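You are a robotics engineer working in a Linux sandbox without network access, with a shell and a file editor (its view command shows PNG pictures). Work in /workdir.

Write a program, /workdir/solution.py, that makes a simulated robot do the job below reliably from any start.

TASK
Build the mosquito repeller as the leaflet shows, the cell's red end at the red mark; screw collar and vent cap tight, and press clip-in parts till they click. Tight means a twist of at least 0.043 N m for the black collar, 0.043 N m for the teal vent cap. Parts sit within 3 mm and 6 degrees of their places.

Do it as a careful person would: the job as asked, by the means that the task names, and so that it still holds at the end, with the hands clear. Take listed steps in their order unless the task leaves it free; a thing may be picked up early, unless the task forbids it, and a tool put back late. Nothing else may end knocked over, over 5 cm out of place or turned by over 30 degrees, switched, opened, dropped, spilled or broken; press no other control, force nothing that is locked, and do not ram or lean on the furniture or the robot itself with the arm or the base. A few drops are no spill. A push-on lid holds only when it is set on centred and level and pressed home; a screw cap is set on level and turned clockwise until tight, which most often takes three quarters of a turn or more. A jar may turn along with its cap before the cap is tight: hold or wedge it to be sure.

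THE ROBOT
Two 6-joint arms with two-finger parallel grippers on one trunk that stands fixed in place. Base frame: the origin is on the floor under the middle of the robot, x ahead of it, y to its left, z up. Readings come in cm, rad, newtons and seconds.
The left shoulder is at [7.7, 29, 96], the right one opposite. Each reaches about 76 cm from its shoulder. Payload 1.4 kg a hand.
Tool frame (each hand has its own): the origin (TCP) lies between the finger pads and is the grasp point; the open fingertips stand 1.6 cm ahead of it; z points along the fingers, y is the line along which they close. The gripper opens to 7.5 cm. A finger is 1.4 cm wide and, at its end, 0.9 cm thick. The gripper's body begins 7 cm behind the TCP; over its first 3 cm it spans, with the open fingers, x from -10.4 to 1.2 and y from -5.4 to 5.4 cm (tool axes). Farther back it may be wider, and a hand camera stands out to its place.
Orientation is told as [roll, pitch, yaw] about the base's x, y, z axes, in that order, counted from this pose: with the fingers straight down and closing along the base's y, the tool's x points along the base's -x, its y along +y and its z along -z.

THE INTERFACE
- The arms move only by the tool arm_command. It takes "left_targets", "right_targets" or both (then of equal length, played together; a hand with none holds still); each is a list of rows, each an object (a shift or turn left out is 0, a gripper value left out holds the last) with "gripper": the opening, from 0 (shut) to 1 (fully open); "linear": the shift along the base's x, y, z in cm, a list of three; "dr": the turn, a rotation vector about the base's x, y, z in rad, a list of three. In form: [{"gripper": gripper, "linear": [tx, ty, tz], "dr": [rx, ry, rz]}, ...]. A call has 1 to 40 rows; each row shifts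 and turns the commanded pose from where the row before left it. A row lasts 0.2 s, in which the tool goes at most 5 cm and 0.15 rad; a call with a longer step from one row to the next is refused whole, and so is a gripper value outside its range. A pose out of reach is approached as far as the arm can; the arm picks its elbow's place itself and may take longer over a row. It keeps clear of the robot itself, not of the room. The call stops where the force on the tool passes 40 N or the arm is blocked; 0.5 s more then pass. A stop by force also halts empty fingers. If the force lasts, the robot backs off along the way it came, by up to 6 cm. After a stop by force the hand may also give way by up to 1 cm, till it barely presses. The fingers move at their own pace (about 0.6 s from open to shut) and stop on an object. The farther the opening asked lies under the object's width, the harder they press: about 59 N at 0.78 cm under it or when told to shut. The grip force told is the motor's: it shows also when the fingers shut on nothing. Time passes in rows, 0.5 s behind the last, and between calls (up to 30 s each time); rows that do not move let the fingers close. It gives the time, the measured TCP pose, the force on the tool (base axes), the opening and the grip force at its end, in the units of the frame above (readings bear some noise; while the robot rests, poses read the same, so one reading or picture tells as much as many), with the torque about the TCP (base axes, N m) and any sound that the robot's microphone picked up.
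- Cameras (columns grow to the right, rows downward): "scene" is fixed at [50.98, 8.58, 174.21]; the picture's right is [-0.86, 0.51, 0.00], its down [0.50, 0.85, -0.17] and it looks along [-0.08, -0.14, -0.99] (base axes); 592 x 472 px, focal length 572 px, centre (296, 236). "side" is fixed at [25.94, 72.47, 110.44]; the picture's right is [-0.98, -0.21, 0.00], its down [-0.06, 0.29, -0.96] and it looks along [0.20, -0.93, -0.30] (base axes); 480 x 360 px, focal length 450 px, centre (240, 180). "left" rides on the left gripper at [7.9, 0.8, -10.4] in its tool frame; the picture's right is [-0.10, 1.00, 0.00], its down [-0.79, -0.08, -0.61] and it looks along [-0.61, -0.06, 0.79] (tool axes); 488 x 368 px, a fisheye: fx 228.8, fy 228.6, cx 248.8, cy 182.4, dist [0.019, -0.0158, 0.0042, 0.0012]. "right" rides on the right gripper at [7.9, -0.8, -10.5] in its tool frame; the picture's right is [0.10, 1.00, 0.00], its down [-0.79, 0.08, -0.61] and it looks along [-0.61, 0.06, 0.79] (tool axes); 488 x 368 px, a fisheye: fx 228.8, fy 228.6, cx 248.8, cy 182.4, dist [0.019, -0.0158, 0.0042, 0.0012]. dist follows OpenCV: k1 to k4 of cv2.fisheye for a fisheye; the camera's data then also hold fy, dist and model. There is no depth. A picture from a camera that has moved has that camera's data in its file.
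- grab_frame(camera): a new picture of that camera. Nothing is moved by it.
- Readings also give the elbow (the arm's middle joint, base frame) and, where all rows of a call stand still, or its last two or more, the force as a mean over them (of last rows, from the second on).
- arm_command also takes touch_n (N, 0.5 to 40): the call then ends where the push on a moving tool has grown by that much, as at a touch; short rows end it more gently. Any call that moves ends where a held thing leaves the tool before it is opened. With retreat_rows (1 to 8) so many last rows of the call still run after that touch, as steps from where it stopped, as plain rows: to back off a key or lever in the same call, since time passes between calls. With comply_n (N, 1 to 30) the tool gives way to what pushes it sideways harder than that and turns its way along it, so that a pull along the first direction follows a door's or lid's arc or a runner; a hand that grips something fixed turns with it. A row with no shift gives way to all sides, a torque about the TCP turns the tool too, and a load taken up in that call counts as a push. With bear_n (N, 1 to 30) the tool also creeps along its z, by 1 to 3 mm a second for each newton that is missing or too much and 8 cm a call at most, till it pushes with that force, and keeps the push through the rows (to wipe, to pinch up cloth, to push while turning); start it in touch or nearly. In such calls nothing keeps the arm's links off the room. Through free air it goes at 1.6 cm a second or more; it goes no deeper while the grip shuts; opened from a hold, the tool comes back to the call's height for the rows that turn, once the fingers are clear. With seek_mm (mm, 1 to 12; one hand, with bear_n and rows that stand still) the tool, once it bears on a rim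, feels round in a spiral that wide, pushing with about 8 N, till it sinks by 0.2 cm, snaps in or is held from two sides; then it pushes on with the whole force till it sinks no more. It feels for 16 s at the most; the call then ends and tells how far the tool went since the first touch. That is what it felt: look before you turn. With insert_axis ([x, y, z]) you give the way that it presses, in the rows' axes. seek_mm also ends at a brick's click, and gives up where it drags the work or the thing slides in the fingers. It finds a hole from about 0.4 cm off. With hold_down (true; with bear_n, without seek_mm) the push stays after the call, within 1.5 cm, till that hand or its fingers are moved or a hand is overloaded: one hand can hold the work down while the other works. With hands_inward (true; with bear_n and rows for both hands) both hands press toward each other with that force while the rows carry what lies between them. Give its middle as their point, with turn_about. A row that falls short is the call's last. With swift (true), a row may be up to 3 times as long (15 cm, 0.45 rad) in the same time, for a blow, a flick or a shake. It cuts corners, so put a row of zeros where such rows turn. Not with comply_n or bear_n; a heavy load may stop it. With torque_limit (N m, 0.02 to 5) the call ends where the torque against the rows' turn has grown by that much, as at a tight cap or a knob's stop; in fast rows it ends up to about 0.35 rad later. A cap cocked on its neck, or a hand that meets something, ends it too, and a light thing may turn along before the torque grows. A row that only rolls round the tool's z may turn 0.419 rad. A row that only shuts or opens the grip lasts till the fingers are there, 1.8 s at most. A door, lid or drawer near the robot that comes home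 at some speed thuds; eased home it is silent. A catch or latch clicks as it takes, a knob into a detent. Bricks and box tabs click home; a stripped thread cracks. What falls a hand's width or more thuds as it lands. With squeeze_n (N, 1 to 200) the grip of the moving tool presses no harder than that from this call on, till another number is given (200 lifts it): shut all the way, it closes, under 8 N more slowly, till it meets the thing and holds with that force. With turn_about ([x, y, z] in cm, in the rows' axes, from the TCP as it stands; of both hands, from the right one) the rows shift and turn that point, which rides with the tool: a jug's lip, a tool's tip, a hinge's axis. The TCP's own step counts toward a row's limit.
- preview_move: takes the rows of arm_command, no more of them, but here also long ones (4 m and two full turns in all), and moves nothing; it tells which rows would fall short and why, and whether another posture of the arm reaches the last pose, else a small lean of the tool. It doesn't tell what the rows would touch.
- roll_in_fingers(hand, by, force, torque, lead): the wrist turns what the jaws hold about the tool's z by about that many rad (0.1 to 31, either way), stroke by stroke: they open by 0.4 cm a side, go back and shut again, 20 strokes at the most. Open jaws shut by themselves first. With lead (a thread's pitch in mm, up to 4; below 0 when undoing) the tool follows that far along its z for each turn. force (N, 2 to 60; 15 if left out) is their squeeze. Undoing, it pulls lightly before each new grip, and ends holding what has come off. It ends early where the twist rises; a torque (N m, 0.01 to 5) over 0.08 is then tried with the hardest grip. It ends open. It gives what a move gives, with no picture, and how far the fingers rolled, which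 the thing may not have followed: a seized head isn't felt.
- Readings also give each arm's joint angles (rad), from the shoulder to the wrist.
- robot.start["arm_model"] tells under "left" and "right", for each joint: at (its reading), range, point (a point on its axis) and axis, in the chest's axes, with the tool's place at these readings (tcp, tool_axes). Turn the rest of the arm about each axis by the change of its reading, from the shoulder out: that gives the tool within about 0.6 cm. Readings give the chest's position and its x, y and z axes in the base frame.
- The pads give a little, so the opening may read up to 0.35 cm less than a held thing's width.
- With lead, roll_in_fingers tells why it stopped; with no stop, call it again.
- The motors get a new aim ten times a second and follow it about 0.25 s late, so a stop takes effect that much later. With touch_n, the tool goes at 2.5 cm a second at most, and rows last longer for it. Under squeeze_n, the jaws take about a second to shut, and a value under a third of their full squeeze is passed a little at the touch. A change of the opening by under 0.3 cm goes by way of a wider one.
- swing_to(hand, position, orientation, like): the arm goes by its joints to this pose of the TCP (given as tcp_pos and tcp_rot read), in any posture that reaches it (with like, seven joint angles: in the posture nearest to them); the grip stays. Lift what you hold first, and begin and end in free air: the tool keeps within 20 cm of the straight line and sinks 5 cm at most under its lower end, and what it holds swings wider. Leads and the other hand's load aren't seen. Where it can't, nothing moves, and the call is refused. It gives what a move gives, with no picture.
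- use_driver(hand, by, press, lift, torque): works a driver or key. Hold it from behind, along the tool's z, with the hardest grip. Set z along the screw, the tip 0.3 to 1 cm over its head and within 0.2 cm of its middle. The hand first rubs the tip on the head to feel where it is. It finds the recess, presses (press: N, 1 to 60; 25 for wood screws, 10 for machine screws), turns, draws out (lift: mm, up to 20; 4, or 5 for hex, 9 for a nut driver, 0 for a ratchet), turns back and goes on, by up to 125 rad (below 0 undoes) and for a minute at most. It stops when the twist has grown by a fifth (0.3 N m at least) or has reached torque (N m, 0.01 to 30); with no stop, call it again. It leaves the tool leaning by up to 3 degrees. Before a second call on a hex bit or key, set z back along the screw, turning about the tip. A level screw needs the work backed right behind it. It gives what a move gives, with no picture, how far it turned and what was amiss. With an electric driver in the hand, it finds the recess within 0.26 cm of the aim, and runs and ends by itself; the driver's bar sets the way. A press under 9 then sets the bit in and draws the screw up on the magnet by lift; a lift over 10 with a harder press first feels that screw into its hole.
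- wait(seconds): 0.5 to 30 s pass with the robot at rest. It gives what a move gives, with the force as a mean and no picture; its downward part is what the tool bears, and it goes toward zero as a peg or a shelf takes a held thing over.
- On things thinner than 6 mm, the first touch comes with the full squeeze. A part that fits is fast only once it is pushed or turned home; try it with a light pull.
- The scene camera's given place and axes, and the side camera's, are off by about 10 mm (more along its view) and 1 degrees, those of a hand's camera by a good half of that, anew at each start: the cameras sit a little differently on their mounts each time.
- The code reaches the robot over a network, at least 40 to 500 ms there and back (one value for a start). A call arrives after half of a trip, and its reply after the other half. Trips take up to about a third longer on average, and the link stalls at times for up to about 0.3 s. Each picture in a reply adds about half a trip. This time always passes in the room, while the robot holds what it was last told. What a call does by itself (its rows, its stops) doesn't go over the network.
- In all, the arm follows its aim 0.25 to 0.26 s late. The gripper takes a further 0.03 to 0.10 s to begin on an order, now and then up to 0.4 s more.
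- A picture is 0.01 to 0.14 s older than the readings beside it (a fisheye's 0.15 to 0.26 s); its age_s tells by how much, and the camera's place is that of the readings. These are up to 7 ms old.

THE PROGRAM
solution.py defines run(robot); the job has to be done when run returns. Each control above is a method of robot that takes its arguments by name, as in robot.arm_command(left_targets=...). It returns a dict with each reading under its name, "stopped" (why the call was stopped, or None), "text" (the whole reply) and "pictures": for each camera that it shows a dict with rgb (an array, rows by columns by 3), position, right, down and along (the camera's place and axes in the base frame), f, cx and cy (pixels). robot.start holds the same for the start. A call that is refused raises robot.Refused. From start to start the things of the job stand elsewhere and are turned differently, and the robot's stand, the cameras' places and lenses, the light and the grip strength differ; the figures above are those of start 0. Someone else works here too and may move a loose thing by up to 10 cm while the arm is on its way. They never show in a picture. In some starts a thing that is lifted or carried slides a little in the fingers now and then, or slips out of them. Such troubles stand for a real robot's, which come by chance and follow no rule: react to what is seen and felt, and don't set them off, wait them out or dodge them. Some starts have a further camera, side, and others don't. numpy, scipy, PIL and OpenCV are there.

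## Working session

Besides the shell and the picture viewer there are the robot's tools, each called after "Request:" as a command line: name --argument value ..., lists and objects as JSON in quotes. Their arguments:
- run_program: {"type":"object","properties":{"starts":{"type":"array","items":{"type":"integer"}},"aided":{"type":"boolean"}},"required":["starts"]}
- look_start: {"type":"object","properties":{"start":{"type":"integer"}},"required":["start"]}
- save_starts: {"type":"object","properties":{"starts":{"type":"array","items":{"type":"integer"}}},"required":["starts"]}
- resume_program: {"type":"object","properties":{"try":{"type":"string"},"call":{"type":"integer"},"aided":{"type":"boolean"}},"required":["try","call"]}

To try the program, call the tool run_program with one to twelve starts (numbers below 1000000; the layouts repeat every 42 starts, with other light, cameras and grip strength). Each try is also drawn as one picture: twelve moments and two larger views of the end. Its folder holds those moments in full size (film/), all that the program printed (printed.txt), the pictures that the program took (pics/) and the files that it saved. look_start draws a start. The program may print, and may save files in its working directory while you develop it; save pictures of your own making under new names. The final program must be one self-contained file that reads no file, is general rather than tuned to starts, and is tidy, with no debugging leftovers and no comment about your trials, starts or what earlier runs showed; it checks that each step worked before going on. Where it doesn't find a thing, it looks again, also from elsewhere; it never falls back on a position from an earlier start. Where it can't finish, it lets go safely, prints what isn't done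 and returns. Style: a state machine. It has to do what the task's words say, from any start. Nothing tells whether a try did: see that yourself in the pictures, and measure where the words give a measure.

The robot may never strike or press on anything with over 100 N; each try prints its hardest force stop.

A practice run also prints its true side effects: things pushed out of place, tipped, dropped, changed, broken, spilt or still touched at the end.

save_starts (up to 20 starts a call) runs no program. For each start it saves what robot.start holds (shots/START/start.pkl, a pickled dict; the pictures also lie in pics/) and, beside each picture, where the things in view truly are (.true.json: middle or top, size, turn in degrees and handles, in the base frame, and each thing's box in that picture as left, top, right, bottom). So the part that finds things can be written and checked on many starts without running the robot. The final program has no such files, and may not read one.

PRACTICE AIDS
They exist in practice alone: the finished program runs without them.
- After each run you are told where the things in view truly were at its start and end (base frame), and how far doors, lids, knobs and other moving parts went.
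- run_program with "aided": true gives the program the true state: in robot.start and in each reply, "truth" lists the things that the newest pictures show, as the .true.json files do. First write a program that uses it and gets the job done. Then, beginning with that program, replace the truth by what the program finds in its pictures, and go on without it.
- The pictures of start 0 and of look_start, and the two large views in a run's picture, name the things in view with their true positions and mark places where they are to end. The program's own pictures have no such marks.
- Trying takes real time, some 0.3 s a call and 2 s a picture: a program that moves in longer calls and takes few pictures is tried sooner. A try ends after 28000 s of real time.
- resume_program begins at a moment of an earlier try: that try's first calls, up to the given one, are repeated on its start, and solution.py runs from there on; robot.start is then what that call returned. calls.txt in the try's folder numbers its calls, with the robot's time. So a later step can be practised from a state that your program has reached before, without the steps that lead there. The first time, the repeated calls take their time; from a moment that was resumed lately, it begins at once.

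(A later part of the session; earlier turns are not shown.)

```bash
cd /workdir; cat src/f_hand.py src/j_bench.py src/k_job.py
```

```text
# ---------------------------------------------------------------- a hand with its camera

FINGER_OUTLINE = np.array([(-5.638, 0.261, -4.361), (-1.791, 0.013, 0.064), (-0.542, 0.036, 1.6), (0.547, 0.036, 1.6),
                           (0.547, 0.312, 1.6), (0.634, 0.744, -1.195), (0.749, 2.163, -4.886), (0.769, 2.31, -5.54)])
FINGER_OUTWARD = [-EY, -EY, EZ - EY, EZ, EY, EY, EY]
BODY_ROW = 262
ROUGH, FINE = (12, 9, 7, 5, 4, 3, 2, 2), (6, 4, 3, 2, 2)
JUST_GRIPPED = spread(0.08, 0.05, 0.08, 0.008, 0.02, 0.008)
STILL_GRIPPED = spread(0.04, 0.03, 0.08, 0.004, 0.015, 0.004)


def finger_outlines(opening):
    return [((FINGER_OUTLINE + [0, opening / 2, 0]) * [1, side, 1], np.array([1, side, 1])) for side in (-1, 1)]


def pad_evidence(view, cameras, margin):
    """How well the pad's rim, bluer inside than out, fits these camera poses (in the pad's frame)."""
    blue = np.log((view.image[..., 2] + 5) / (view.image[..., 0] + 5))
    rim = np.array([(s, t)[::k] for s in (-1, 1) for t in np.linspace(-0.92, 0.92, 12) for k in (-1, 1)])
    outward = np.trunc(rim)
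    facing = ((cameras[:, None, :2, 3] - rim * PAD_HALF) * outward).sum(2) > 0
    uv = []
    for d, z in ((-margin, PAD_TOP), (margin, np.where(facing, 0, PAD_TOP)[..., None])):
        X = np.c_[rim * PAD_HALF + d * outward, [0] * len(rim)] + z * EZ
        uv.append(view.pixels((X - cameras[:, None, :3, 3]) @ cameras[:, :3, :3]))
    contrast = np.clip(view.sample(uv[0], blue) - view.sample(uv[1], blue) - 0.3, -0.3, 0.6)
    return (contrast * view.shows(uv[0]) * view.shows(uv[1])).sum(1)


def likely_cameras(view, pad):
    """Camera poses from which the pad looks as it does, by a search that narrows step by step."""
    rng, root = np.random.default_rng(0), np.linalg.cholesky(view.cov)
    best = np.zeros((1, 6))
    for scale, margin in ((1.3, 1.6), (0.6, 1.1), (0.35, 0.7), (0.2, 0.45), (0.1, 0.3), (0.05, 0.25)):
        tries = np.vstack([best, best[rng.integers(len(best), size=2000)] + scale * rng.normal(size=(2000, 6))])
        d = tries @ root.T
        cameras = pose(Rotation.from_rotvec(d[:, 3:]).as_matrix() @ view.T[:3, :3], view.eye + d[:, :3])
        order = np.argsort(0.05 * (tries ** 2).sum(1) - pad_evidence(view, inverse(pad.T) @ cameras, margin))
        best = tries[order[:30]]
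    return cameras[order[:30:6]]


def table_grid(low, high, step):
    x, y = np.meshgrid(*(np.arange(a, b + 1e-6, step) for a, b in zip(low, high)), indexing="ij")
    return np.stack([x, y, TABLE + 0 * x], -1)


class Hand(Arm):
    """An arm that knows where its camera is and finds its way over the table."""

    def __init__(self, robot, name):
        super().__init__(robot, name)
        self.held, self.opening, self.white, self.whites = None, self.OPEN, np.ones(3), []
        picture = robot.start["pictures"][name]
        self.mount = inverse(self.chain.forward(self.u)) @ View(picture).T
        self.fit_mount(picture)

    def fit_mount(self, picture):
        """Finds the camera's true place on the hand from the outline of the fingers."""
        shape = Shape(BLACK, 0.25)
        for outline, mirror in finger_outlines(self.width):
            for a, b, outward in zip(outline, outline[1:], FINGER_OUTWARD):
                facing = unit(self.mount[:3, 3] - a)
                shape.line(a, b, facing, facing, outward * mirror, DARK)
        fingers, told, best = Thing("fingers", np.eye(4), shape=shape), View(picture, self.mount), 0
        told.free[BODY_ROW:] = 0
        for shift in product((-0.7, 0, 0.7), repeat=3):
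            view = told.moved(shifted(told.T, shift))
            view.cov = spread(*[0.6] * 3, *[0.005] * 3)
            matched = adjust([view], [fingers], [view], [], ROUGH)["fingers"][0]
            if matched > best:
                best, self.mount = matched, view.T

    def view_of(self, picture):
        view = View(picture, self.mount)
        for outline, _ in finger_outlines(self.width):
            polygon = np.rint(view.project(outline)).astype(np.int32)
            polygon = np.vstack([polygon, [(polygon[-1, 0], 368), (polygon[0, 0], 368)]])
            cv2.polylines(cv2.fillPoly(view.free, [polygon], 0), [polygon], True, 0, 5)
        view.free[BODY_ROW:, 60:-60] = 0
        view.T, view.white = self.tool @ self.mount, self.white
        view.sensitivity = self.cal.sensitivity(self.u, view.eye - self.cal.x[15:18])
        view.cov = view.sensitivity @ self.cal.P @ view.sensitivity.T + spread(*[0.01] * 3, *[0.0005] * 3)
        return view

    def snap(self):
        """A view taken with the arm at rest."""
        self.read(self.robot.wait(seconds=0.5))
        return self.view_of(self.robot.grab_frame(camera=self.name)["pictures"][self.name])

    def locate(self, view, landmarks, scene):
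        """Fits the view to landmarks whose places are known; False if they don't look as expected."""
        expected = view.T

        def fit(start):
            trial = view.moved(expected)
            return *sum(adjust([trial], landmarks, [trial], scene, FINE, [start]).values()), trial

        matched, seen, best = fit(expected)
        if matched < 0.45 * seen or np.trace(view.cov[3:, 3:]) > 0.02 ** 2:
            pad = next(thing for thing in landmarks if thing.name == "pad")
            fits = [(matched, seen, best), *map(fit, likely_cameras(view, pad))]
            matched, seen, best = max(fits, key=lambda f: f[0] - 0.3 * f[1])
        change = gap(best.T, expected)
        if matched < max(12, 0.35 * seen) or change @ np.linalg.solve(view.cov, change) > 60:
            return False
        view.T = best.T
        return True

    def check_grip(self, view):
        """Fits the held part to a view, in the tool frame."""
        held, own = self.held, view.moved(self.mount)
        pivot = lever(held.T[:3, 3] - EZ)
        held.cov = pivot @ held.cov @ pivot.T
        adjust([own], [held], [held], [], FINE)
        held.rating, held.cov = rating(held, [own], []), STILL_GRIPPED

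    @property
    def load_points(self):
        if not self.held:
            return ()
        shape = self.held.shape
        return apply(self.held.T, np.vstack([shape.corners, shape.skin[::1 + len(shape.skin) // 150, :3]]))

    def line_to(self, T, start=None, step=1.5):
        """Joint waypoints along a straight line."""
        start = self.tool if start is None else start
        d = gap(T, start)
        n = int(max(norm(d[:3]) / step, norm(d[3:]) / 0.08)) + 1
        return [self.cal.joints_for(nudged(start, d * k / n)) for k in range(1, n + 1)]

    def clear_above(self, T, relief, opening):
        """The lowest pose straight above T from which the hand can travel."""
        poses = shifted(np.tile(T, (29, 1, 1)), np.outer(np.arange(29) / 2, EZ))
        poses = poses[:max(1, np.argmin(np.r_[self.cal.solve(poses)[1] > 0.01, False]))]
        return poses[np.argmax(np.r_[relief.wide_room(poses[:-1], opening, self.load_points) > 1.2, True])]

    def slide(self, T, step=1.0, **options):
        self.follow(self.line_to(T, step=step), **options)

    def travel(self, T, relief, opening=None):
        """Goes up, over everything on the way, and straight down to T."""
        opening = self.opening if opening is None else opening
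        widest = self.width if self.held else max(opening, self.width)
        leave, arrive = self.clear_above(self.tool, relief, self.width), self.clear_above(T, relief, widest)
        a, b = self.cal.joints_for(leave), self.cal.joints_for(arrive)
        least = min(1.0, *relief.wide_room(np.array([leave, arrive]), widest, self.load_points)) - 0.3
        s, ways = np.linspace(0, 1, 61)[:, None], []
        for lift in np.arange(0, 0.7, 0.06):
            arch = np.minimum(1, 4 * np.minimum(s, 1 - s)) * lift * np.array([0, -1, 0, 0.5, 0, 0])
            path = np.clip(a + (b - a) * np.clip(s * 1.4 - 0.2, 0, 1) + arch, self.chain.low, self.chain.high)
            tools = shifted(self.chain.forward(path + self.cal.x[:6]), self.cal.x[15:18])
            ways.append((relief.wide_room(tools, widest, self.load_points).min(), path))
            if ways[-1][0] > least:
                break
        room, path = max(ways, key=lambda way: way[0])
        if room < min(least, 0) - 0.5:
            raise Trouble(f"there is no free way for the {self.name} hand")
        length = np.r_[0, np.cumsum(np.abs(np.diff(path, axis=0) / [0.08, 0.08, 0.1, 0.1, 0.1, 0.13]).max(1) + 1e-6)]
        marks = length[-1] * (1 - (1 - np.linspace(0, 1, int(1.3 * length[-1]) + 2)[1:]) ** 1.3)
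        path = np.array([np.interp(marks, length, column) for column in path.T]).T
        if norm(gap(leave, self.tool)) > 0.1:
            self.slide(leave, 1.5)
        self.opening = opening
        descent = self.line_to(T, arrive, 1.0) if norm(gap(T, arrive)) > 0.1 else []
        self.follow([*path, *[b] * bool(descent), *descent], None if self.held else opening)

    def vantage(self, point, distance, relief, bearing=0.0, slant=0.45):
        """A tool pose from which the camera sees the point well, from about this side."""
        away = point - self.chain.base
        bearings, slants, distances = (g.ravel() for g in np.meshgrid(
            np.arange(-1.6, 1.61, 0.2), np.arange(0.15, 1.2, 0.1), distance * np.array([1, 1.15, 1.35, 1.6, 2])))
        turn = about(2, np.arctan2(away[1], away[0]) + bearings)
        ahead = np.arctan2(-self.mount[0, 2], self.mount[2, 2])
        R = turn @ about(1, ahead - slants - 0.3) @ DOWN
        eye = point - distances[:, None] * (turn @ about(1, -slants) @ -EZ)
        T = pose(R, eye - R @ self.mount[:3, 3])
        cost = np.abs(bearings - bearing) + 2 * np.abs(slants - slant) + 3 * (distances / distance - 1)
        sight = point + (eye - point)[:, None] * np.linspace(0.2, 1, 12)[:, None]
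        cost += 5 * (relief.height(sight, relief.exact) > sight[..., 2]).any(1)
        cost += 100 * ((self.cal.solve(T)[1] < 0.06) | (relief.wide_room(T, self.OPEN, self.load_points) < 1.3))
        return T[cost.argmin()], cost.min()

    def park(self, relief):
        u = np.array([0.55 * np.sign(self.chain.base[1]), 0.15, 0.15, -0.3, 0, 0])
        if np.abs(u - self.u).max() > 0.1:
            self.travel(self.cal.true_pose(u), relief)

    def open_to(self, opening):
        self.held, self.opening = None, min(opening, self.OPEN)
        self.grip(self.opening)


# ---------------------------------------------------------------- what is where

LYING_STILL = spread(0.15, 0.15, 0.005, 0.001, 0.001, 0.03)
SEATED = spread(0.04, 0.04, 0.03, 0.006, 0.006, 0.01)
SURVEY = {"right": [((-2, -8), 0), ((-1, -20), -0.6), ((-2, -2), 0.5), ((1, -16), 0.4)],
          "left": [((-2, 8), 0), ((-3, 26), 0.3), ((-2, 2), -0.4), ((1, 22), -0.7)]}
FOUND, SURE = 0.4, 0.75


class Bench:
    """The things on the table, as the hands' cameras have seen them. The pad fixes the frame."""

    def __init__(self, robot):
        self.hands = [Hand(robot, name) for name in ("left", "right")]
        self.things, self.lost, self.views = {"trunk": Thing("trunk", np.eye(4))}, {}, []
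        views = [hand.view_of(robot.start["pictures"][hand.name]) for hand in self.hands]
        self.place_pad(views + [View(robot.start["pictures"]["scene"])])
        self.lost = {name: None for name in PARTS}

    def place_pad(self, views):
        grid = table_grid((25, -35), (65, 20), 1)
        maps = [pad_evidence(view, shifted(np.tile(view.T, (grid.size // 3, 1, 1)), -grid.reshape(-1, 3)), 1.6) for view in views]
        total = sum(cv2.dilate(m.reshape(grid.shape[:2]), np.ones((5, 5))) for m in maps)
        self.pad = self.things["pad"] = Thing("pad", pose(t=grid.reshape(-1, 3)[cv2.GaussianBlur(total, (0, 0), 1.5).argmax()]))
        self.things["leaflet"] = Thing("leaflet", pose(about(1, -0.94), (12.8, 9.5, 0)), base=self.pad)

    @property
    def scene(self):
        return list(self.things.values())

    def relief(self, *without):
        """The heights to keep above; where a lost part may be, that is its own height."""
        things, blanket = [thing for thing in self.scene if thing.name not in without], 0
        for name, place in self.lost.items():
            height = np.ptp(SHAPES[name].corners[:, 2]) + PAD_TOP
            if place is None:
                blanket = max(blanket, min(height, 9))
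            else:
                things.append(Thing("area", pose(t=(*place[:2], TABLE)), shape=Shape(WOOD, 9).drum(13, 0, height)))
        return Relief(things, blanket)

    def use(self, hand):
        """Gets the other hand out of the way."""
        for other in self.hands:
            if other is not hand:
                other.park(self.relief())

    def lose(self, name):
        if name in self.things:
            self.lost[name] = self.things.pop(name).middle
            self.views = self.views[-1:]

    def look(self, hand, name=None):
        """Takes a picture and fits the camera, the held part and the things in view to it.

        Returns the view; the named part gets a rating of how well it was seen.
        """
        view = hand.snap()
        if hand.held:
            hand.check_grip(view)
            view = view.without([Thing(hand.held.name, view.T @ inverse(hand.mount) @ hand.held.T)], 5)
        expected, prior, scene = view.T, view.cov, self.scene
        near = [thing for thing in scene if thing.name in PARTS and norm(thing.middle - view.eye) < 32
                and view.shows(view.project(apply(thing.T, thing.shape.corners))).mean() > 0.2]
        located = hand.locate(view, [self.pad, *near], scene)
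        if name in self.things:
            target = self.things[name].base or self.things[name]
            target.cov = target.cov + spread(0.3, 0.3, 0, 0, 0, 0.05)
            adjust([view], [thing for thing in scene if target in (thing, thing.base)], [target], scene, FINE)
        if located:
            loose = [thing for thing in scene if thing.name in PARTS and not thing.base and any(thing in (t, t.base) for t in near)]
            for thing in loose:
                thing.cov = LYING_STILL.copy() if thing.level else thing.cov + spread(*[0.1] * 3, *[0.02] * 3)
            start, view.T = view.T, expected
            adjust([view], [self.pad, *near], [view, *loose], scene, (3, 2, 2), [start])
            hand.cal.learn(view.sensitivity, prior, gap(view.T, expected), view.cov + spread(*[0.02] * 3, *[0.001] * 3))
            self.balance(hand, view)
            self.views = [*self.views[-11:], view]
        if name in self.things:
            self.things[name].rating = rating(self.things[name], [view], scene)
        return view

    def balance(self, hand, view):
        """Takes the pad's colour as the camera's grey."""
        uv = view.skin(self.pad, self.scene)[0]
        if len(uv) > 300 and len(hand.whites) < 6:
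            hand.whites.append(np.median(view.sample(uv), 0))
            hand.white[:] = np.median(hand.whites, 0)
            for old in self.views:
                old.maps.pop("colours", None)

    def look_at(self, hand, point, distance, **where):
        relief = self.relief()
        T, cost = hand.vantage(point, distance, relief, **where)
        if cost < 100:
            self.use(hand)
            hand.travel(T, relief)
            self.look(hand)

    def nearest_hand(self, point):
        return min(self.hands, key=lambda hand: norm(point - hand.chain.base) + 15 * bool(hand.held))

    def search(self, name, grid):
        """Looks for a part in the recent views and keeps it if it is found."""
        found = Search(name, self.views, self.scene).run(grid) if self.views else []
        if found and found[0].rating > FOUND:
            self.things[name] = found[0]
            self.lost.pop(name, None)
        return found[0] if found else None

    def survey(self, turn=0.0):
        """Looks over the whole table and searches it for the parts that are lost."""
        self.views, centre = [], self.pad.T[:3, 3]
        for hand in reversed(self.hands):
            for offset, bearing in SURVEY[hand.name]:
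                self.look_at(hand, centre + [*offset, 0], 33, bearing=bearing + turn)
        grid, guesses = table_grid(centre[:2] - [16, 34], centre[:2] + [13, 42], 0.4), {}
        for name in [name for name in PARTS if name in self.lost]:
            guesses[name] = self.search(name, grid)
        for name, guess in guesses.items():
            if name in self.lost and guess:
                self.lost[name] = guess.middle

    def inspect(self, name, point, reach, distance, turn=0.0):
        """Looks at a place from two sides, and searches it for a part."""
        hand = self.nearest_hand(point)
        self.views = self.views[-4:]
        for bearing in (-0.6, 0.6):
            self.look_at(hand, point, distance, bearing=bearing + turn)
        return self.search(name, table_grid(point[:2] - reach, point[:2] + reach, 0.3))


# ---------------------------------------------------------------- the job

class Job:
    """The state machine. Each state is a method that returns the next state."""

    def __init__(self, robot):
        self.bench = Bench(robot)
        self.todo, self.leg, self.shunned = list(STEPS), None, []
        self.troubles = 0

    @property
    def name(self):
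        return self.todo[0]

    @property
    def part(self):
        return PARTS[self.name]

    def run(self, state):
        while state:
            try:
                state = state()
            except Trouble as trouble:
                print(trouble)
                state = None

    def survey(self):
        self.bench.survey()
        return self.locate

    def locate(self):
        bench = self.bench
        for name in list(bench.lost):
            bench.inspect(name, bench.lost[name], 4, 20)
        if bench.things[self.name].rating < SURE or self.name in ("shell", "refill"):
            bench.inspect(self.name, bench.things[self.name].middle, 2, 19)
        return self.plan

    def plan(self):
        for bold in (False, True):
            self.leg = Planner(self.name, self.bench, bold).first_leg(self.shunned)
            if self.leg:
                return self.pick
        raise Trouble(f"no grip takes the {self.part.title} to its place")

    def widest_opening(self, T, relief):
        openings = np.minimum(self.leg.width + np.array([2.4, 1.6, 1.1, 0.7, 0.5]), Arm.OPEN)
        return next((opening for opening in openings if relief.close_room(T, self.leg.width, opening + 0.3) > 0), openings[-1])

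    def pick(self):
        bench, hand, thing = self.bench, self.leg.hand, self.bench.things[self.name]
        planned = squared_up(self.name, thing.T)

        def grasp():
            return aligned(self.name, thing.T, planned) @ self.leg.grip

        opening, relief = self.widest_opening(grasp(), bench.relief(self.name)), bench.relief()
        bench.use(hand)
        hand.travel(hand.clear_above(grasp(), relief, opening), relief, opening)
        bench.look(hand, self.name)
        if thing.rating < FOUND:
            bench.lose(self.name)
            raise Trouble(f"the {self.part.title} is no longer where it was")
        hand.slide(shifted(grasp(), 0.5 * EZ))
        bench.look(hand, self.name)
        hand.settle(grasp(), FINGERTIP * EZ, within=0.08, height=0.08, tilt=0.02)
        before = inverse(hand.tool) @ thing.T
        hand.grip(0)
        if abs(hand.width - self.leg.width + 0.15) > 0.35:
            hand.open_to(opening)
            raise Trouble(f"the fingers missed the {self.part.title}")
        hand.held = Thing(self.name, gripped(self.name, before))
        hand.held.cov = JUST_GRIPPED
        del bench.things[self.name]
        hand.slide(shifted(hand.tool, 2 * EZ), 0.6)
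        return self.fit if self.leg.final else self.set_down

    def best_goal(self, goals, relief):
        """Which of some equivalent poses suits the part as it is held."""
        hand = self.leg.hand
        tools = goals @ inverse(hand.held.T)
        reach = np.minimum(hand.cal.solve(tools)[1], hand.cal.solve(shifted(tools, 3 * EZ))[1])
        room = relief.close_room(tools, self.leg.width, self.leg.width + 1.0)
        cost = 10 * np.maximum(0.3 - reach, 0) + 100 * (reach < 0.02) + 5 * np.maximum(0.2 - room, 0) + 4 * tools[:, 2, 1] ** 2
        return np.argmin(cost + 0.3 * np.abs(hand.cal.solve(tools)[0][:, 5]))

    def set_down(self):
        bench, hand, relief = self.bench, self.leg.hand, self.bench.relief()
        goal = self.leg.goals[self.best_goal(self.leg.goals, relief)]
        hand.travel(hand.clear_above(goal @ inverse(hand.held.T), relief, hand.width), relief)
        bench.look(hand)
        tool = goal @ inverse(hand.held.T)
        hand.slide(shifted(tool, 0.3 * EZ))
        hand.settle(shifted(tool, -0.05 * EZ), FINGERTIP * EZ, within=0.3, height=0.08, tilt=0.03, tries=3)
        T = hand.tool @ hand.held.T
        hand.open_to(self.widest_opening(hand.tool, relief))
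        bench.things[self.name] = Thing(self.name, shifted(goal, (T - goal)[:3, 3] * [1, 1, 0]), RESTING, level=True)
        hand.slide(hand.clear_above(hand.tool, bench.relief(), hand.width))
        bench.look(hand, self.name)
        return self.locate

    def fit(self):
        bench, hand, part, relief = self.bench, self.leg.hand, self.part, self.bench.relief()
        carrier = bench.things[part.carrier]
        k = self.best_goal(shifted(seat_poses(self.name, carrier), part.spare * EZ), relief)

        def tool_at(lift):
            return shifted(seat_poses(self.name, carrier)[k], lift * EZ) @ inverse(hand.held.T)

        def tip():
            return hand.held.T[:3, 3] if self.name != "cell" else hand.held.middle

        hand.travel(hand.clear_above(tool_at(0), relief, hand.width), relief)
        bench.look(hand, part.carrier)
        hand.slide(tool_at(part.entry + 0.5))
        for lift in (0.25, 0.1):
            bench.look(hand, part.carrier)
            hand.settle(tool_at(part.entry + lift), tip(), within=0.04, height=0.1)
        self.tool_at, self.tip = tool_at, tip
        return self.insert
```

```bash
cd /workdir; cat src/h_find.py src/i_plan.py
```

```text
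# ---------------------------------------------------------------- finding parts

RESTING = spread(0.3, 0.3, 0.01, 0.002, 0.002, 0.2)
LEANING = spread(0.3, 0.3, 0.3, 0.2, 0.2, 0.2)


def on_pad(pad, X, inset=0.0):
    return (np.abs(X[..., :2] - pad.T[:2, 3]) < PAD_HALF - inset).all(-1)


def laid(shape, R, middle, level):
    """Poses with attitudes R, the shape's middle over given points and its lowest point at a level."""
    T = pose(R, middle - R @ shape.middle)
    T[..., 2, 3] = level - (R[..., 2, :] @ shape.corners.T).min(-1)
    return T


def trust(view, X):
    return np.minimum(1.0, (22 / norm(X - view.eye, axis=-1)) ** 2)


class Search:
    """Looks for one part in some views: colour tells where, and edges tell exactly how it lies."""

    def __init__(self, name, views, scene):
        self.name, self.shape, self.part = name, SHAPES[name], PARTS[name]
        self.scene = [thing for thing in scene if thing.name != name]
        self.pad = next(thing for thing in scene if thing.name == "pad")
        parts = [thing for thing in self.scene if thing.name in PARTS]
        leaflet = [thing for thing in scene if thing.name == "leaflet"]
        self.all = [(view, blanked, blanked.without(leaflet)) for view in views for blanked in [view.without(parts)]]
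        self.near = self.all
        skin = self.shape.skin[self.shape.skin[:, 7] != UNKNOWN]
        self.skin = skin[np.random.default_rng(0).permutation(len(skin))[:100]]

    def peaks(self, grid, count):
        """Where on the table the views agree that there is something of the part's colour."""
        level = np.where(on_pad(self.pad, grid), PAD_TOP, 0)
        size = np.sort(np.ptp(self.shape.corners, axis=0))
        score = -1
        for height in (0.5 * size[0], min(2, 0.7 * np.ptp(self.shape.corners[:, 2]))):
            X = grid + (level + height)[..., None] * EZ
            votes, voters = 0, 0.2
            for _, _, view in self.all:
                uv, weight = view.project(X), trust(view, X)
                votes, voters = votes + weight * view.likeness(uv, self.shape.colour), voters + weight * view.shows(uv)
            score = np.maximum(score, votes / voters)
        score, peaks = cv2.GaussianBlur(score, (0, 0), 0.25 * size[1] / (grid[1, 0, 0] - grid[0, 0, 0])), []
        while len(peaks) < count and score.max() > (0 if peaks else -0.2):
            peaks.append(grid.reshape(-1, 3)[score.argmax()])
            score[norm(grid - peaks[-1], axis=-1) < self.shape.radius + 0.5] = -1
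        return peaks

    def focus(self, point):
        order = np.argsort([norm(view.eye - point) + 99 * ~view.shows(view.project(point + 2 * EZ)) for _, view, _ in self.all])
        self.near = [self.all[k] for k in order[:4]]

    def scores(self, poses, edges=1.0):
        """For many poses: how well skin colours and edges fit, on average over the views."""
        turn, shift = np.swapaxes(poses[:, :3, :3], 1, 2), poses[:, None, :3, 3]
        X, normals = self.skin[:, :3] @ turn + shift, self.skin[:, 3:6] @ turn
        total = weights = 0
        for _, view, coloured in self.near:
            facing = np.maximum(normals @ unit(view.eye - X[0].mean(0)), 0)
            score = 4 * (coloured.likeness(view.project(X), self.skin[:, 7].astype(int)) * facing) @ self.skin[:, 6] / self.skin[:, 6].sum()
            if edges:
                eyes = ((view.eye - shift) @ poses[:, :3, :3])[:, 0]
                points, along, _, _, _, shown = self.shape.outline(eyes, 1 + len(self.shape.edges) // 110)
                uv = view.project(points @ turn + shift)
                tangent = view.project((points + 0.05 * along) @ turn + shift) - uv
                score += 2 * edges * (view.edginess(uv, tangent) * shown).mean(1)
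            total, weights = total + trust(view, X[0, 0]) * score, weights + trust(view, X[0, 0])
        return total / weights

    def climb(self, poses, starts, sigma, plan):
        """A random search that narrows down; plan gives, for each round, tries and the weight of edges."""
        rng, best = np.random.default_rng(0), np.atleast_2d(starts)
        for k, (count, edges) in enumerate(plan):
            tries = np.vstack([best, best[rng.integers(len(best), size=count)] + rng.normal(size=(count, len(sigma))) * sigma * 0.6 ** k])
            scores = self.scores(poses(tries), edges)
            best = tries[np.argsort(-scores)[:max(3, count // 12)]]
        return scores.max(), poses(best)[0]

    def resting(self, rest, point, level, near):
        def poses(p):
            return laid(self.shape, about(2, p[:, 2]) @ rest, np.c_[p[:, :2], 0 * p[:, 0]], level)
        plain = self.part.turns == 0 and abs(rest[2, 2]) > 0.99
        starts = np.c_[np.tile(point[:2], (24, 1)), np.arange(24) * np.pi / 12]
        plan = [(40, 0), (30, 0), (20, 1)] if plain else [(240, 0), (120, 0), (80, 1), (50, 1), (40, 1)]
        return self.climb(poses, starts, np.array([near, near, 0.3]), plan)

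    def guesses(self, peak):
        """Poses around a peak that fit: (score, pose, covariance, how odd it would be)."""
        near = 0.3 + 0.15 * self.shape.radius
        levels = [TABLE] * int(~on_pad(self.pad, peak, 2 * near)) + [TABLE + PAD_TOP] * int(on_pad(self.pad, peak, -2 * near))
        found = [(*self.resting(rest, peak, level, near), RESTING, 0.06 * (k > 0) + 0.06 * (rest[2, 2] < -0.9))
                 for (k, rest), level in product(enumerate(self.part.rests), levels)]
        found.sort(key=lambda guess: guess[3] - guess[0])
        found = found[:3]
        if self.name != "foot" and on_pad(self.pad, peak, -self.shape.radius - 1) and not on_pad(self.pad, peak, self.shape.radius):
            def poses(p):
                R = Rotation.from_rotvec(p[:, 3:]).as_matrix()
                return pose(R, p[:, :3] - R @ self.shape.middle)
            for T in (found[0][1], laid(self.shape, self.part.rests[0], peak, TABLE + 0.6)):
                start = np.r_[apply(T, self.shape.middle), rotation_vector(T[:3, :3])]
                plan = [(300, 0), (200, 0), (120, 1), (80, 1), (60, 1)]
                found.append((*self.climb(poses, start, np.array([0.4] * 3 + [0.4, 0.4, 0.6]), plan), LEANING, 0.12))
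        best = max(guess[0] for guess in found)
        return [(like, cov, odd + 0.06 * (cov is LEANING and like[2, 2] < -0.3))
                for score, T, cov, odd in found if score > best - 0.2 for like in self.lookalikes(T, cov is LEANING)]

    def lookalikes(self, T, leaning):
        """Poses that fill nearly the same space."""
        turns = about(2, np.arange(4) * QUARTER if self.name in ("shell", "refill") else [0, np.pi][:1 + (self.name == "foot")])
        if self.name != "cover" and (leaning or abs(T[2, 2]) < 0.2):
            turns = [*turns, *(INVERTED @ turns)]
        return [T @ pose(turn, self.shape.middle - turn @ self.shape.middle) for turn in turns]

    def trial(self, T, cov, odd):
        thing, views = Thing(self.name, T, cov, level=cov is not LEANING), [view for view, _, _ in self.near]
        edges = refine(thing, views, self.scene)
        return thing, edges, colour_match(thing, [view for _, _, view in self.near], self.scene), odd

    def rated(self, trials):
        """The trials' things with their ratings, best first."""
        most_edges, most_area = (max(1, *(trial[k][1] for trial in trials)) for k in (1, 2))
        for thing, edges, colour, odd in trials:
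            thing.rating = 1.3 * (edges[0] - 0.35 * edges[1]) / most_edges + colour[0] / most_area - odd
        return sorted((trial[0] for trial in trials), key=lambda thing: -thing.rating)

    def run(self, grid):
        """Candidates over a grid of table points, best first."""
        found = []
        if self.part.hollow:
            hollow = self.pad.T[:3, 3] + [*self.part.hollow[:2], 0]
            if norm(grid - hollow, axis=-1).min() < 1:
                self.focus(hollow)
                T = self.resting(self.part.rests[0], hollow, TABLE + PAD_TOP - self.part.hollow[2], 0.03)[1]
                found = self.rated([self.trial(T, spread(0.1, 0.1, 0.01, 0.005, 0.005, 0.2), -0.15)])
        for peak in self.peaks(grid, 3):
            if max((thing.rating for thing in found), default=0) > 0.7:
                break
            self.focus(peak)
            found += self.rated([self.trial(*guess) for guess in self.guesses(peak)])
        return sorted(found, key=lambda thing: -thing.rating)


def colour_match(thing, views, scene):
    """The summed likeness of a thing's visible skin, and that skin's area (px)."""
    skins = [(view, *view.skin(thing, scene)) for view in views]
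    return np.sum([(view.likeness(uv, colours) @ area, area.sum()) for view, uv, colours, area in skins], 0)


def turned_to_tabs(ring, views):
    """The ring's pose with its x through the two silver tabs, which are bluer than the rest."""
    turns = about(2, np.arange(72) * np.pi / 72)
    X = apply(ring.T, np.array([(r, y, 2.2) for r in (-1.15, -0.9, 0.9, 1.15) for y in (-0.08, 0.08)]) @ turns.transpose(0, 2, 1))
    score = np.zeros(len(turns))
    for view in views:
        if unit(view.eye - ring.middle) @ ring.T[:3, 2] > 0.3:
            uv = view.project(X)
            blue = view.sample(uv) @ [-1, 0, 1] / (view.sample(uv).sum(-1) + 10)
            shown = view.shows(uv)
            score += trust(view, ring.middle) ** 2 * ((blue - np.median(blue[shown]) if shown.any() else 0 * blue) * shown).sum(1)
    return ring.T @ pose(turns[score.argmax()])


def refine(thing, views, scene, reaches=(4, 3, 2, 2)):
    """Fits one thing to views that stay as they are."""
    if thing.name == "ring":
        prior = thing.cov
        adjust(views, [thing], [thing], scene, reaches[:2])
        thing.T, thing.cov = turned_to_tabs(thing, views), prior
    return adjust(views, [thing], [thing], scene, reaches)[thing.name]


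def rating(thing, views, scene):
    """How well a thing fits the views as it stands: about 1 if it is there, below 0 if not."""
    matched, seen = adjust(views, [thing], [], scene, [2])[thing.name]
    likeness, area = colour_match(thing, views, scene)
    return 1.3 * (matched - 0.35 * seen) / max(seen, 1) + likeness / max(area, 1)


# ---------------------------------------------------------------- planning grips

FINGERTIP = 1.6
YAWS = np.arange(16) * np.pi / 8


def contact_length(G, band):
    """How much of the part's flank lies on the finger's face, for tool poses G in the part's frame."""
    heights = np.linspace(band[0], band[2], 40)
    X = (np.outer(heights, EZ) - G[..., None, :3, 3]) @ G[..., :3, :3]
    on = (X[..., 2] < FINGERTIP - 0.1) & (X[..., 2] > -1.5) & (X[..., 0] < 0.55) & (X[..., 0] > finger_side(X[..., 2])[0] + 0.15)
    return on.mean(-1) * (band[2] - band[0])


def squared_up(name, T):
    """A round part's pose, turned about its own axis so that its y is level."""
    return T if PARTS[name].turns else T @ pose(about(2, np.arctan2(T[2, 1], T[2, 0])))


def aligned(name, T, like):
    """A round part's pose, turned about its own axis to be like another."""
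    return T if PARTS[name].turns else pose(turn_onto(like[:3, 2], T[:3, 2]) @ like[:3, :3], T[:3, 3])


def gripped(name, T):
    """Where the shutting fingers put a part that had pose T in the tool frame."""
    R, middle = T[:3, :3], apply(T, PARTS[name].band[1] * EZ) * [1, 0, 1]
    if len(PARTS[name].widths) > 1:
        across = R[:, np.abs(R[1]).argmax()]
        R = turn_onto(across, np.sign(across[1]) * EY) @ R
    else:
        R = turn_onto(R[:, 2], unit(R[:, 2] * [1, 0, 1])) @ R
    return pose(R, middle - PARTS[name].band[1] * R[:, 2])


def seat_poses(name, carrier):
    """The poses in which the part is home in its carrier."""
    part = PARTS[name]
    turns = np.arange(part.turns) * 2 * np.pi / part.turns if part.turns else YAWS
    return carrier.T @ part.seat @ pose(about(2, turns))


@dataclass
class Leg:
    """One grip by one hand, which takes a part to one of some equivalent poses."""
    hand: Hand
    grip: np.ndarray
    width: float
    goals: np.ndarray
    final: bool
    cost: float


class Planner:
    """Finds the cheapest way from where a part lies to its seat, setting it down three times at the most.

    Costs are kept for each hand, direction of closing and kind of grip (tilt, depth and offset).
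    A bold planner also tries grips off the middle and close to other things.
    """

    def __init__(self, name, bench, bold=False):
        self.name, self.part, self.shape, self.bench, self.bold = name, PARTS[name], SHAPES[name], bench, bold
        self.relief, part = bench.relief(name), self.part
        tilts, depths, offsets = (g.ravel() for g in np.meshgrid(
            np.arange(-18, 18) * np.pi / 18 if not bold else np.arange(-36, 36) * np.pi / 36,
            [-0.15, 0.05, 0.25, 0.45, 0.8, 1.5], [0, -0.3, 0.3] if bold else [0]))
        R = about(1, tilts) @ DOWN
        kinds = pose(R, part.band[1] * EZ + R[..., 2] * (depths - FINGERTIP)[:, None] + R[..., 0] * offsets[:, None])
        contact = np.minimum(contact_length(kinds, part.band), 5 * np.maximum(depths, 0) + 2 * np.cos(tilts) ** 2)
        firm = contact > 0.28
        self.weakness = 0.5 / np.minimum(contact[firm], 1.6) + np.abs(offsets[firm])
        closings = YAWS if len(part.widths) == 1 else np.arange(4) * QUARTER
        self.widths = np.resize(part.widths, len(closings))
        self.grips = pose(about(2, closings))[:, None] @ kinds[firm]

    def room(self, T, width, gap, tight=False):
        return np.concatenate([self.relief.close_room(batch, width, min(Arm.OPEN, width + gap), tight)
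                               for batch in np.array_split(T, 1 + len(T) // 2000)])

    def costs(self, poses, lift, kinds=True, narrow=False):
        """For part poses: the cost of each grip with each hand; infinite where it can't be done."""
        tool_z, tool_y = (np.einsum("pi,aki->pak", poses[:, 2, :3], self.grips[..., :3, k]) for k in (2, 1))
        high = (poses @ [0, 0, self.part.band[1], 1])[:, 2, None, None] > TABLE + 4
        likely = (np.abs(tool_y) < (0.75 if narrow else 0.3)) & (-tool_z > np.where(high, 0.1, 0.45)) & kinds
        cost = np.full((len(self.bench.hands), *likely.shape), np.inf, np.float32)
        for width in set(self.widths) - {np.inf}:
            at = np.nonzero(likely & (self.widths == width)[:, None])
            T = poses[at[0]] @ self.grips[at[1:]]
            reach = np.array([np.minimum(hand.cal.solve(T)[1], hand.cal.solve(shifted(T, lift * EZ))[1])
                              for hand in self.bench.hands])
            price, open_ = np.full(len(T), np.inf), reach.max(0) > 0.05
            for gap, tight, extra in ((1.6, False, 0), (0.7, False, 0.5), (0.5, True, 1.5))[:1 + narrow + (narrow and self.bold)]:
                room = self.room(T[open_], width, gap, tight)
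                price[open_] = np.where(room > 0.03, extra + 3 * np.maximum(0.3 - room, 0), np.inf)
                open_ &= np.isinf(price)
            price += 2 * np.arccos(np.minimum(-tool_z[at], 1)) ** 2 + 4 * tool_y[at] ** 2
            for k in range(len(cost)):
                cost[(k, *at)] = np.where(reach[k] > 0.05, price + 3 * np.maximum(0.3 - reach[k], 0), np.inf)
        return cost

    def steady_rests(self):
        if self.name in ("cell", "wick"):
            return [LYING]
        return [rest for rest in self.part.rests if np.abs(rest[2]).max() > 0.99 and rest[2, 2] > -0.9]

    def stops(self, start, seat):
        """Poses in which the part can be set down on a flat, free spot, and a price for each."""
        pad = self.bench.pad.T[:3, 3]
        spots = (pad * [1, 1, 0] + table_grid((-10, -21), (8, 24), 1.0)).reshape(-1, 3)
        levels = self.relief.height(spots, self.relief.exact)
        around = self.relief.height(spots[:, None] + 4 * about(2, YAWS)[..., 0], self.relief.coarse)
        crowd = (around - levels[:, None]).clip(0, 4).mean(1) + 99 * (levels > TABLE + PAD_TOP + 0.1)
        wishes = [(min(pad[0], 33), 0.3 * pad[1]), (start[:2, 3] + seat[:2, 3]) / 2, start[:2, 3], seat[:2, 3], pad[:2] - 5]
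        found = []
        for rest in self.steady_rests():
            outline = self.shape.edges[::1 + len(self.shape.edges) // 60, :3]
            low = (outline @ rest[2]) < (outline @ rest[2]).min() + 0.4
            for yaw in YAWS if len(self.part.widths) > 1 or abs(rest[2, 2]) < 0.99 else [0]:
                poses = laid(self.shape, np.tile(about(2, yaw) @ rest, (len(spots), 1, 1)), spots, levels)
                X = outline @ poses[0, :3, :3].T + poses[:, None, :3, 3]
                free = self.relief.height(X, self.relief.coarse).max(1) < levels + 0.1
                free &= (on_pad(self.bench.pad, X[:, low], 1.0) | (levels < TABLE + 0.1)[:, None]).all(1)
                free[free] = norm(X[free][:, low, None, :2] - pad[:2] - HOLLOWS, axis=3).min((1, 2), initial=9) > 1.3
                for wish in wishes:
                    price = norm(spots[:, :2] - wish, axis=1) + 4 * crowd + 99 * ~free
                    k = price.argmin()
                    if price[k] < 99:
                        found.append((squared_up(self.name, poses[k]), 0.2 * crowd[k] + 0.5 * (rest is not self.part.rests[0])))
                        free &= norm(spots - spots[k], axis=1) > 3
        return np.array([T for T, _ in found]).reshape(-1, 4, 4), np.array([price for _, price in found])

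    def any_turn(self, cost):
        """Costs where the part may be turned about its own axis at will."""
        return np.broadcast_to(cost.min(-2, keepdims=True), cost.shape) if not self.part.turns else cost

    def first_leg(self, shunned=()):
        """The next grip to take, or None; shunned grips (hand and tool pose) are taken only in need."""
        part, start = self.part, squared_up(self.name, self.bench.things[self.name].T)
        seats = seat_poses(self.name, self.bench.things[part.carrier])
        pick = self.costs(start[None], 3.0, narrow=True)[:, 0] + self.weakness
        for hand, tool in shunned:
            pick[self.bench.hands.index(hand)] += 1.5 * (np.abs(start @ self.grips - tool)[..., :3, :3].max((-1, -2)) < 0.45)
        X = apply(seats[0], self.shape.skin[:, :3])
        lift = (self.relief.height(X, self.relief.exact) - X[:, 2]).max() + 1.5
        home = self.costs(shifted(seats[:part.turns or 1], part.spare * EZ), lift, narrow=True)
        home = 2 * self.any_turn(home.min(1))
        options = [(pick + home, seats, True)]
        if options[0][0].min() > 4.5 and np.isfinite(pick).any():
            stops, prices = self.stops(start, seats[0])
            if len(stops):
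                useful = np.isfinite(pick).any((0, 1)) | np.isfinite(home).any((0, 1)) | (self.weakness < 1)
                at_stop = self.any_turn(self.costs(stops, 3.0, useful))
                onward = (at_stop + (home + self.weakness)[:, None]).min((0, 2, 3)) + prices + 3
                for _ in range(2):
                    later = (at_stop + onward[:, None, None]).min(1) + self.weakness
                    onward = np.minimum(onward, (at_stop + later[:, None]).min((0, 2, 3)) + prices + 4)
                k = ((pick[:, None] + at_stop).min((0, 2, 3)) + onward).argmin()
                options.append((pick + at_stop[:, k] + onward[k], stops[k] @ pose(about(2, [0] if part.turns else YAWS)), False))
        cost, goals, final = min(options, key=lambda option: option[0].min())
        if not np.isfinite(cost).any():
            return None
        h, a, k = np.unravel_index(cost.argmin(), cost.shape)
        return Leg(self.bench.hands[h], self.grips[a, k], self.widths[a], goals, final, cost.min())
```

```bash
cd /workdir; cat dev/devrun.py; cat solution.py; cat dev/sheet.py; ls runs/016_start30 | head -80
```

```text
"""dev wrapper: logging, checkpoints, picture records"""
import os,sys
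os.environ['OMP_NUM_THREADS']=os.environ['OPENBLAS_NUM_THREADS']='1'
import lib,re,traceback,json
from lib import *
class Rob:
    def __init__(s,r,n=0): s.r=r;s.n=n;s.start=r.start;s.Refused=r.Refused;s.truth={};s.clock=0;s.note(r.start)
    def note(s,rep):
        s.clock=rep.get('clock',s.clock);s.last=rep
        t=rep.get('truth')
        if t:
            for x in (t['things'] if isinstance(t,dict) else t):
                if x['name'] in SHORT: s.truth[SHORT[x['name']]]=x
    def __getattr__(s,k):
        f=getattr(s.r,k)
        def g(**a):
            rep=f(**a);s.n+=k!='preview_move';s.note(rep);print(s.n,k,{x:y for x,y in a.items() if 'targets' not in x},*[l for l in rep['text'].splitlines() if not re.match('chest|(left|right)_(elbow|joint)|truth',l)],sep=' | ',file=CALLS,flush=True)
            extra=[l for l in rep['text'].splitlines() if re.search('sound|heard|click|thud|crack|short|reach|clear',l,re.I) and 'seek' not in a]
            if extra or rep.get('stopped'): P('   !!',rep.get('stopped') or '',*extra)
            return rep
        return g
def P(*a): print(*[f'{x:.2f}' if isinstance(x,(float,np.floating)) else x for x in a],file=LOG,flush=True)
MM=np.array([10,10,10,57.3,57.3,57.3])
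def f1(v): return '['+' '.join('%.1f'%x for x in v)+']'
def record(view,things,tag,at,size):
    im=cv2.hconcat([closeup(view,at,size,240),closeup(view,at,size,240,things)]);cv2.imwrite(f'L{ROB.n:04d}_{tag}.png',im[...,::-1])
def closeup(v,X,size,n=260,things=()):
    z=unit(X-v.eye);r=unit(np.cross(z,EZ));dn=np.cross(z,r);a,b=np.meshgrid(*[np.linspace(-size,size,n)]*2)
    uv=v.project(X+a[...,None]*r+b[...,None]*dn).astype(np.float32);im=cv2.remap(v.image,uv,None,cv2.INTER_CUBIC)
    im=(255*np.clip(im/np.percentile(im,99.5),0,1)**.8).astype(np.uint8)
    for t in things:
        Q=v.contour(t,things)[0]-v.eye;Q=Q*(norm(X-v.eye)/(Q@z))[:,None]
        for p in Q: cv2.circle(im,tuple(np.round((np.array([p@r,p@dn])/size+1)/2*(n-1)*16).astype(int)),10,(255,0,255),-1,cv2.LINE_AA,4)
    return im
def true_rel(name,ref='foot'):
    t,f=ROB.truth.get(name),ROB.truth.get(ref)
    if not t or not f: return ''
    d=(np.array(t['centre'])-f['centre'])@about(2,np.radians(f['yaw']));return f"TRUE {name} rel {d[0]:.2f} {d[1]:.2f} z {t['foot_top_z'][0]-75:.1f}..{t['foot_top_z'][1]-75:.1f} tilt {t['tilt']} yaw {wrap(t['yaw']-f['yaw'],360):.0f}"
_look=Bench.look
def look(b,hand,name=None):
    e=hand.tool;t0=b.things[name].T if name in b.things else None;h0=hand.held.T if hand.held else None
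    v=_look(b,hand,name);o=[f'  #{ROB.n} look {hand.name[0]}','' if b.views and b.views[-1] is v else 'NOLOC',f1(gap(hand.tool,e)*MM)]
    things=b.scene
    if name in b.things: t=b.things[name];o+=[name,t.rating,f1(gap(t.T,t0)*MM)];at,size=t.middle,min(t.shape.radius,4)+1
    if hand.held:
        o+=['held',hand.held.rating,f1(gap(hand.held.T,h0)*MM)];w=Thing(hand.held.name,v.T@inverse(hand.mount)@hand.held.T);things=things+[w];at,size=w.middle-.5*EZ,w.shape.radius+1
    if name in b.things or hand.held:
        u=copy(v);u.free=hand.view_of(ROB.last['pictures'][hand.name]).free if 'pictures' in ROB.last and ROB.last['pictures'] else v.free;record(u,things,name or 'held',at,size)
    P(*o);return v
Bench.look=look
_search=Bench.search
def search(b,name,grid):
    t=_search(b,name,grid);tr=ROB.truth.get(name);e=''
    if t and tr and 'pad' in ROB.truth: e=f1((t.middle-b.pad.middle-tr['centre']+ROB.truth['pad']['centre'])*10)+f" tilt {np.degrees(np.arccos(np.clip(t.T[2,2],-1,1))):.0f}/{tr['tilt']} yaw {np.degrees(np.arctan2(t.T[1,0],t.T[0,0])):.0f}/{tr['yaw']}"
    P('  search',name,t and t.rating,e);return t
Bench.search=search
_settle=Arm.settle
def settle(h,T,point=(0,0,0),**k):
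    n=ROB.n;r=_settle(h,T,point,**k);P('  settle',ROB.n-n,f1(np.r_[apply(T,point)-apply(h.tool,point),gap(T,h.tool)[3:]]*MM));return r
Arm.settle=settle
class Pk(pickle.Pickler):
    def persistent_id(s,o):
        if isinstance(o,Rob): return 'rob'
        if isinstance(o,Shape): return next((k for k,v in SHAPES.items() if v is o),None)
class Up(pickle.Unpickler):
    def persistent_load(s,k): return ROB if k=='rob' else SHAPES[k]
def checkpoint(job,state):
    import gzip
    b=job.bench;keep=b.views;b.views=[]
    try: Pk(open(f'ck{ROB.n:04d}.pkl','wb')).dump((job,state.__name__,ROB.n,ROB.truth))
    except Exception as e: os.remove(f'ck{ROB.n:04d}.pkl')
    b.views=keep
def begin(robot,resume=None):
    global LOG,CALLS,ROB
    LOG=open('log.txt','w');CALLS=open('replies.txt','w');ROB=Rob(robot)
    if resume:
        job,state,ROB.n,ROB.truth=Up(open(resume,'rb')).load();return job,getattr(job,state)
    job=Job(ROB);return job,job.survey
def drive(job,state,until=None):
    while state:
        P(f'{state.__name__.upper()} {job.todo[:1]} #{ROB.n} t={ROB.clock:.0f}',*([job.leg.hand.name,'final' if job.leg.final else 'stop',f'th={np.degrees(np.arctan2(np.hypot(*job.leg.grip[:2,2]),-job.leg.grip[2,2])):.0f}',job.leg.cost] if state.__name__=='pick' else []))
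        checkpoint(job,state)
        if until and until(job,state): return
        try: state=job.step(state) if hasattr(job,'step') else state()
        except Exception: P(traceback.format_exc()[-900:]);return
import sys
sys.path.insert(0,'/workdir/dev')
import devrun as D
from devrun import *
def notes(r): return [l for l in r['text'].splitlines() if not re.match('clock|chest|left|right|truth',l)]
def insert(self):
    hand,part,bench,name=self.leg.hand,self.part,self.bench,self.name;tool_at,tip=self.tool_at,self.tip;del self.tool_at,self.tip
    def rel(): return f1((apply(hand.tool,tip())-apply(tool_at(0),tip()))*10)
    for k,r in enumerate((0,.07,.14,.07,.14,.2,.1,.28,0,.1)):
        o=r*about(2,2.4*k)[:,0]
        bench.look(hand,part.carrier);hand.settle(shifted(tool_at(part.entry+.12),o),tip(),within=.035,height=.06);a=rel()
        hand.nudge(hand.step_for(np.r_[0,0,-.25,0,0,0],tip()),False);b=rel()
        base=hand.aim.copy();hand.send([base+hand.load(-F*EZ,tip()) for F in(3,5,7,7,7,0)]);c=rel()
        P('TRY',f1(o*10),a,b,c,true_rel(name))
        if (hand.tool-tool_at(0))[2,3]>.35:
            bench.look(hand,part.carrier);d=rel();t=D.ROB.clock
            r=D.ROB.arm_command(**{hand.name+'_targets':[{}]*2},bear_n=8,seek_mm=4,insert_axis=[0,0,-1]);hand.read(r);e=rel();t=D.ROB.clock-t;t2=D.ROB.clock;hand.resync()
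            P(' SEEK',d,e,rel(),f1(hand.force),'%.0f s %.0f s'%(t,D.ROB.clock-t2),*notes(r),true_rel(name))
        hand.slide(shifted(hand.tool,(part.entry+.3-(hand.tool-tool_at(0))[2,3])*EZ),.3)
        if (hand.tool-tool_at(0))[2,3]<.5: P('stuck');return
Job.insert=insert
def run(robot):
    job,state=begin(robot)
    job.todo=['button']
    drive(job,state)
import sys,glob,cv2,numpy as np
run=glob.glob('/workdir/runs/'+sys.argv[1]+'*')[0];ims=[]
for n in sys.argv[2:]:
    half=n.endswith('h');n=int(n.rstrip('h'));f=glob.glob(f'{run}/L{n:04d}_*.png')[0];im=cv2.imread(f);cv2.putText(im,str(n),(3,14),0,.5,(0,255,255),1);ims+=[im[:,:240]]+([] if half else [im[:,240:]])
c=min(len(ims),4);ims+=[ims[0]*0]*(-len(ims)%c)
cv2.imwrite('/workdir/v/a.png',cv2.vconcat([cv2.hconcat(ims[k:k+c]) for k in range(0,len(ims),c)]))
L0029_button.png
L0032_button.png
L0040_foot.png
L0043_foot.png
L0047_foot.png
L0051_foot.png
L0059_foot.png
L0064_foot.png
L0070_foot.png
L0075_foot.png
L0086_foot.png
L0095_foot.png
L0102_foot.png
L0113_foot.png
L0122_foot.png
L0130_foot.png
L0141_foot.png
calls.txt
ck0000.pkl
ck0026.pkl
ck0037.pkl
film
film.png
log.txt
pics
printed.txt
replies.txt
solution.py
```

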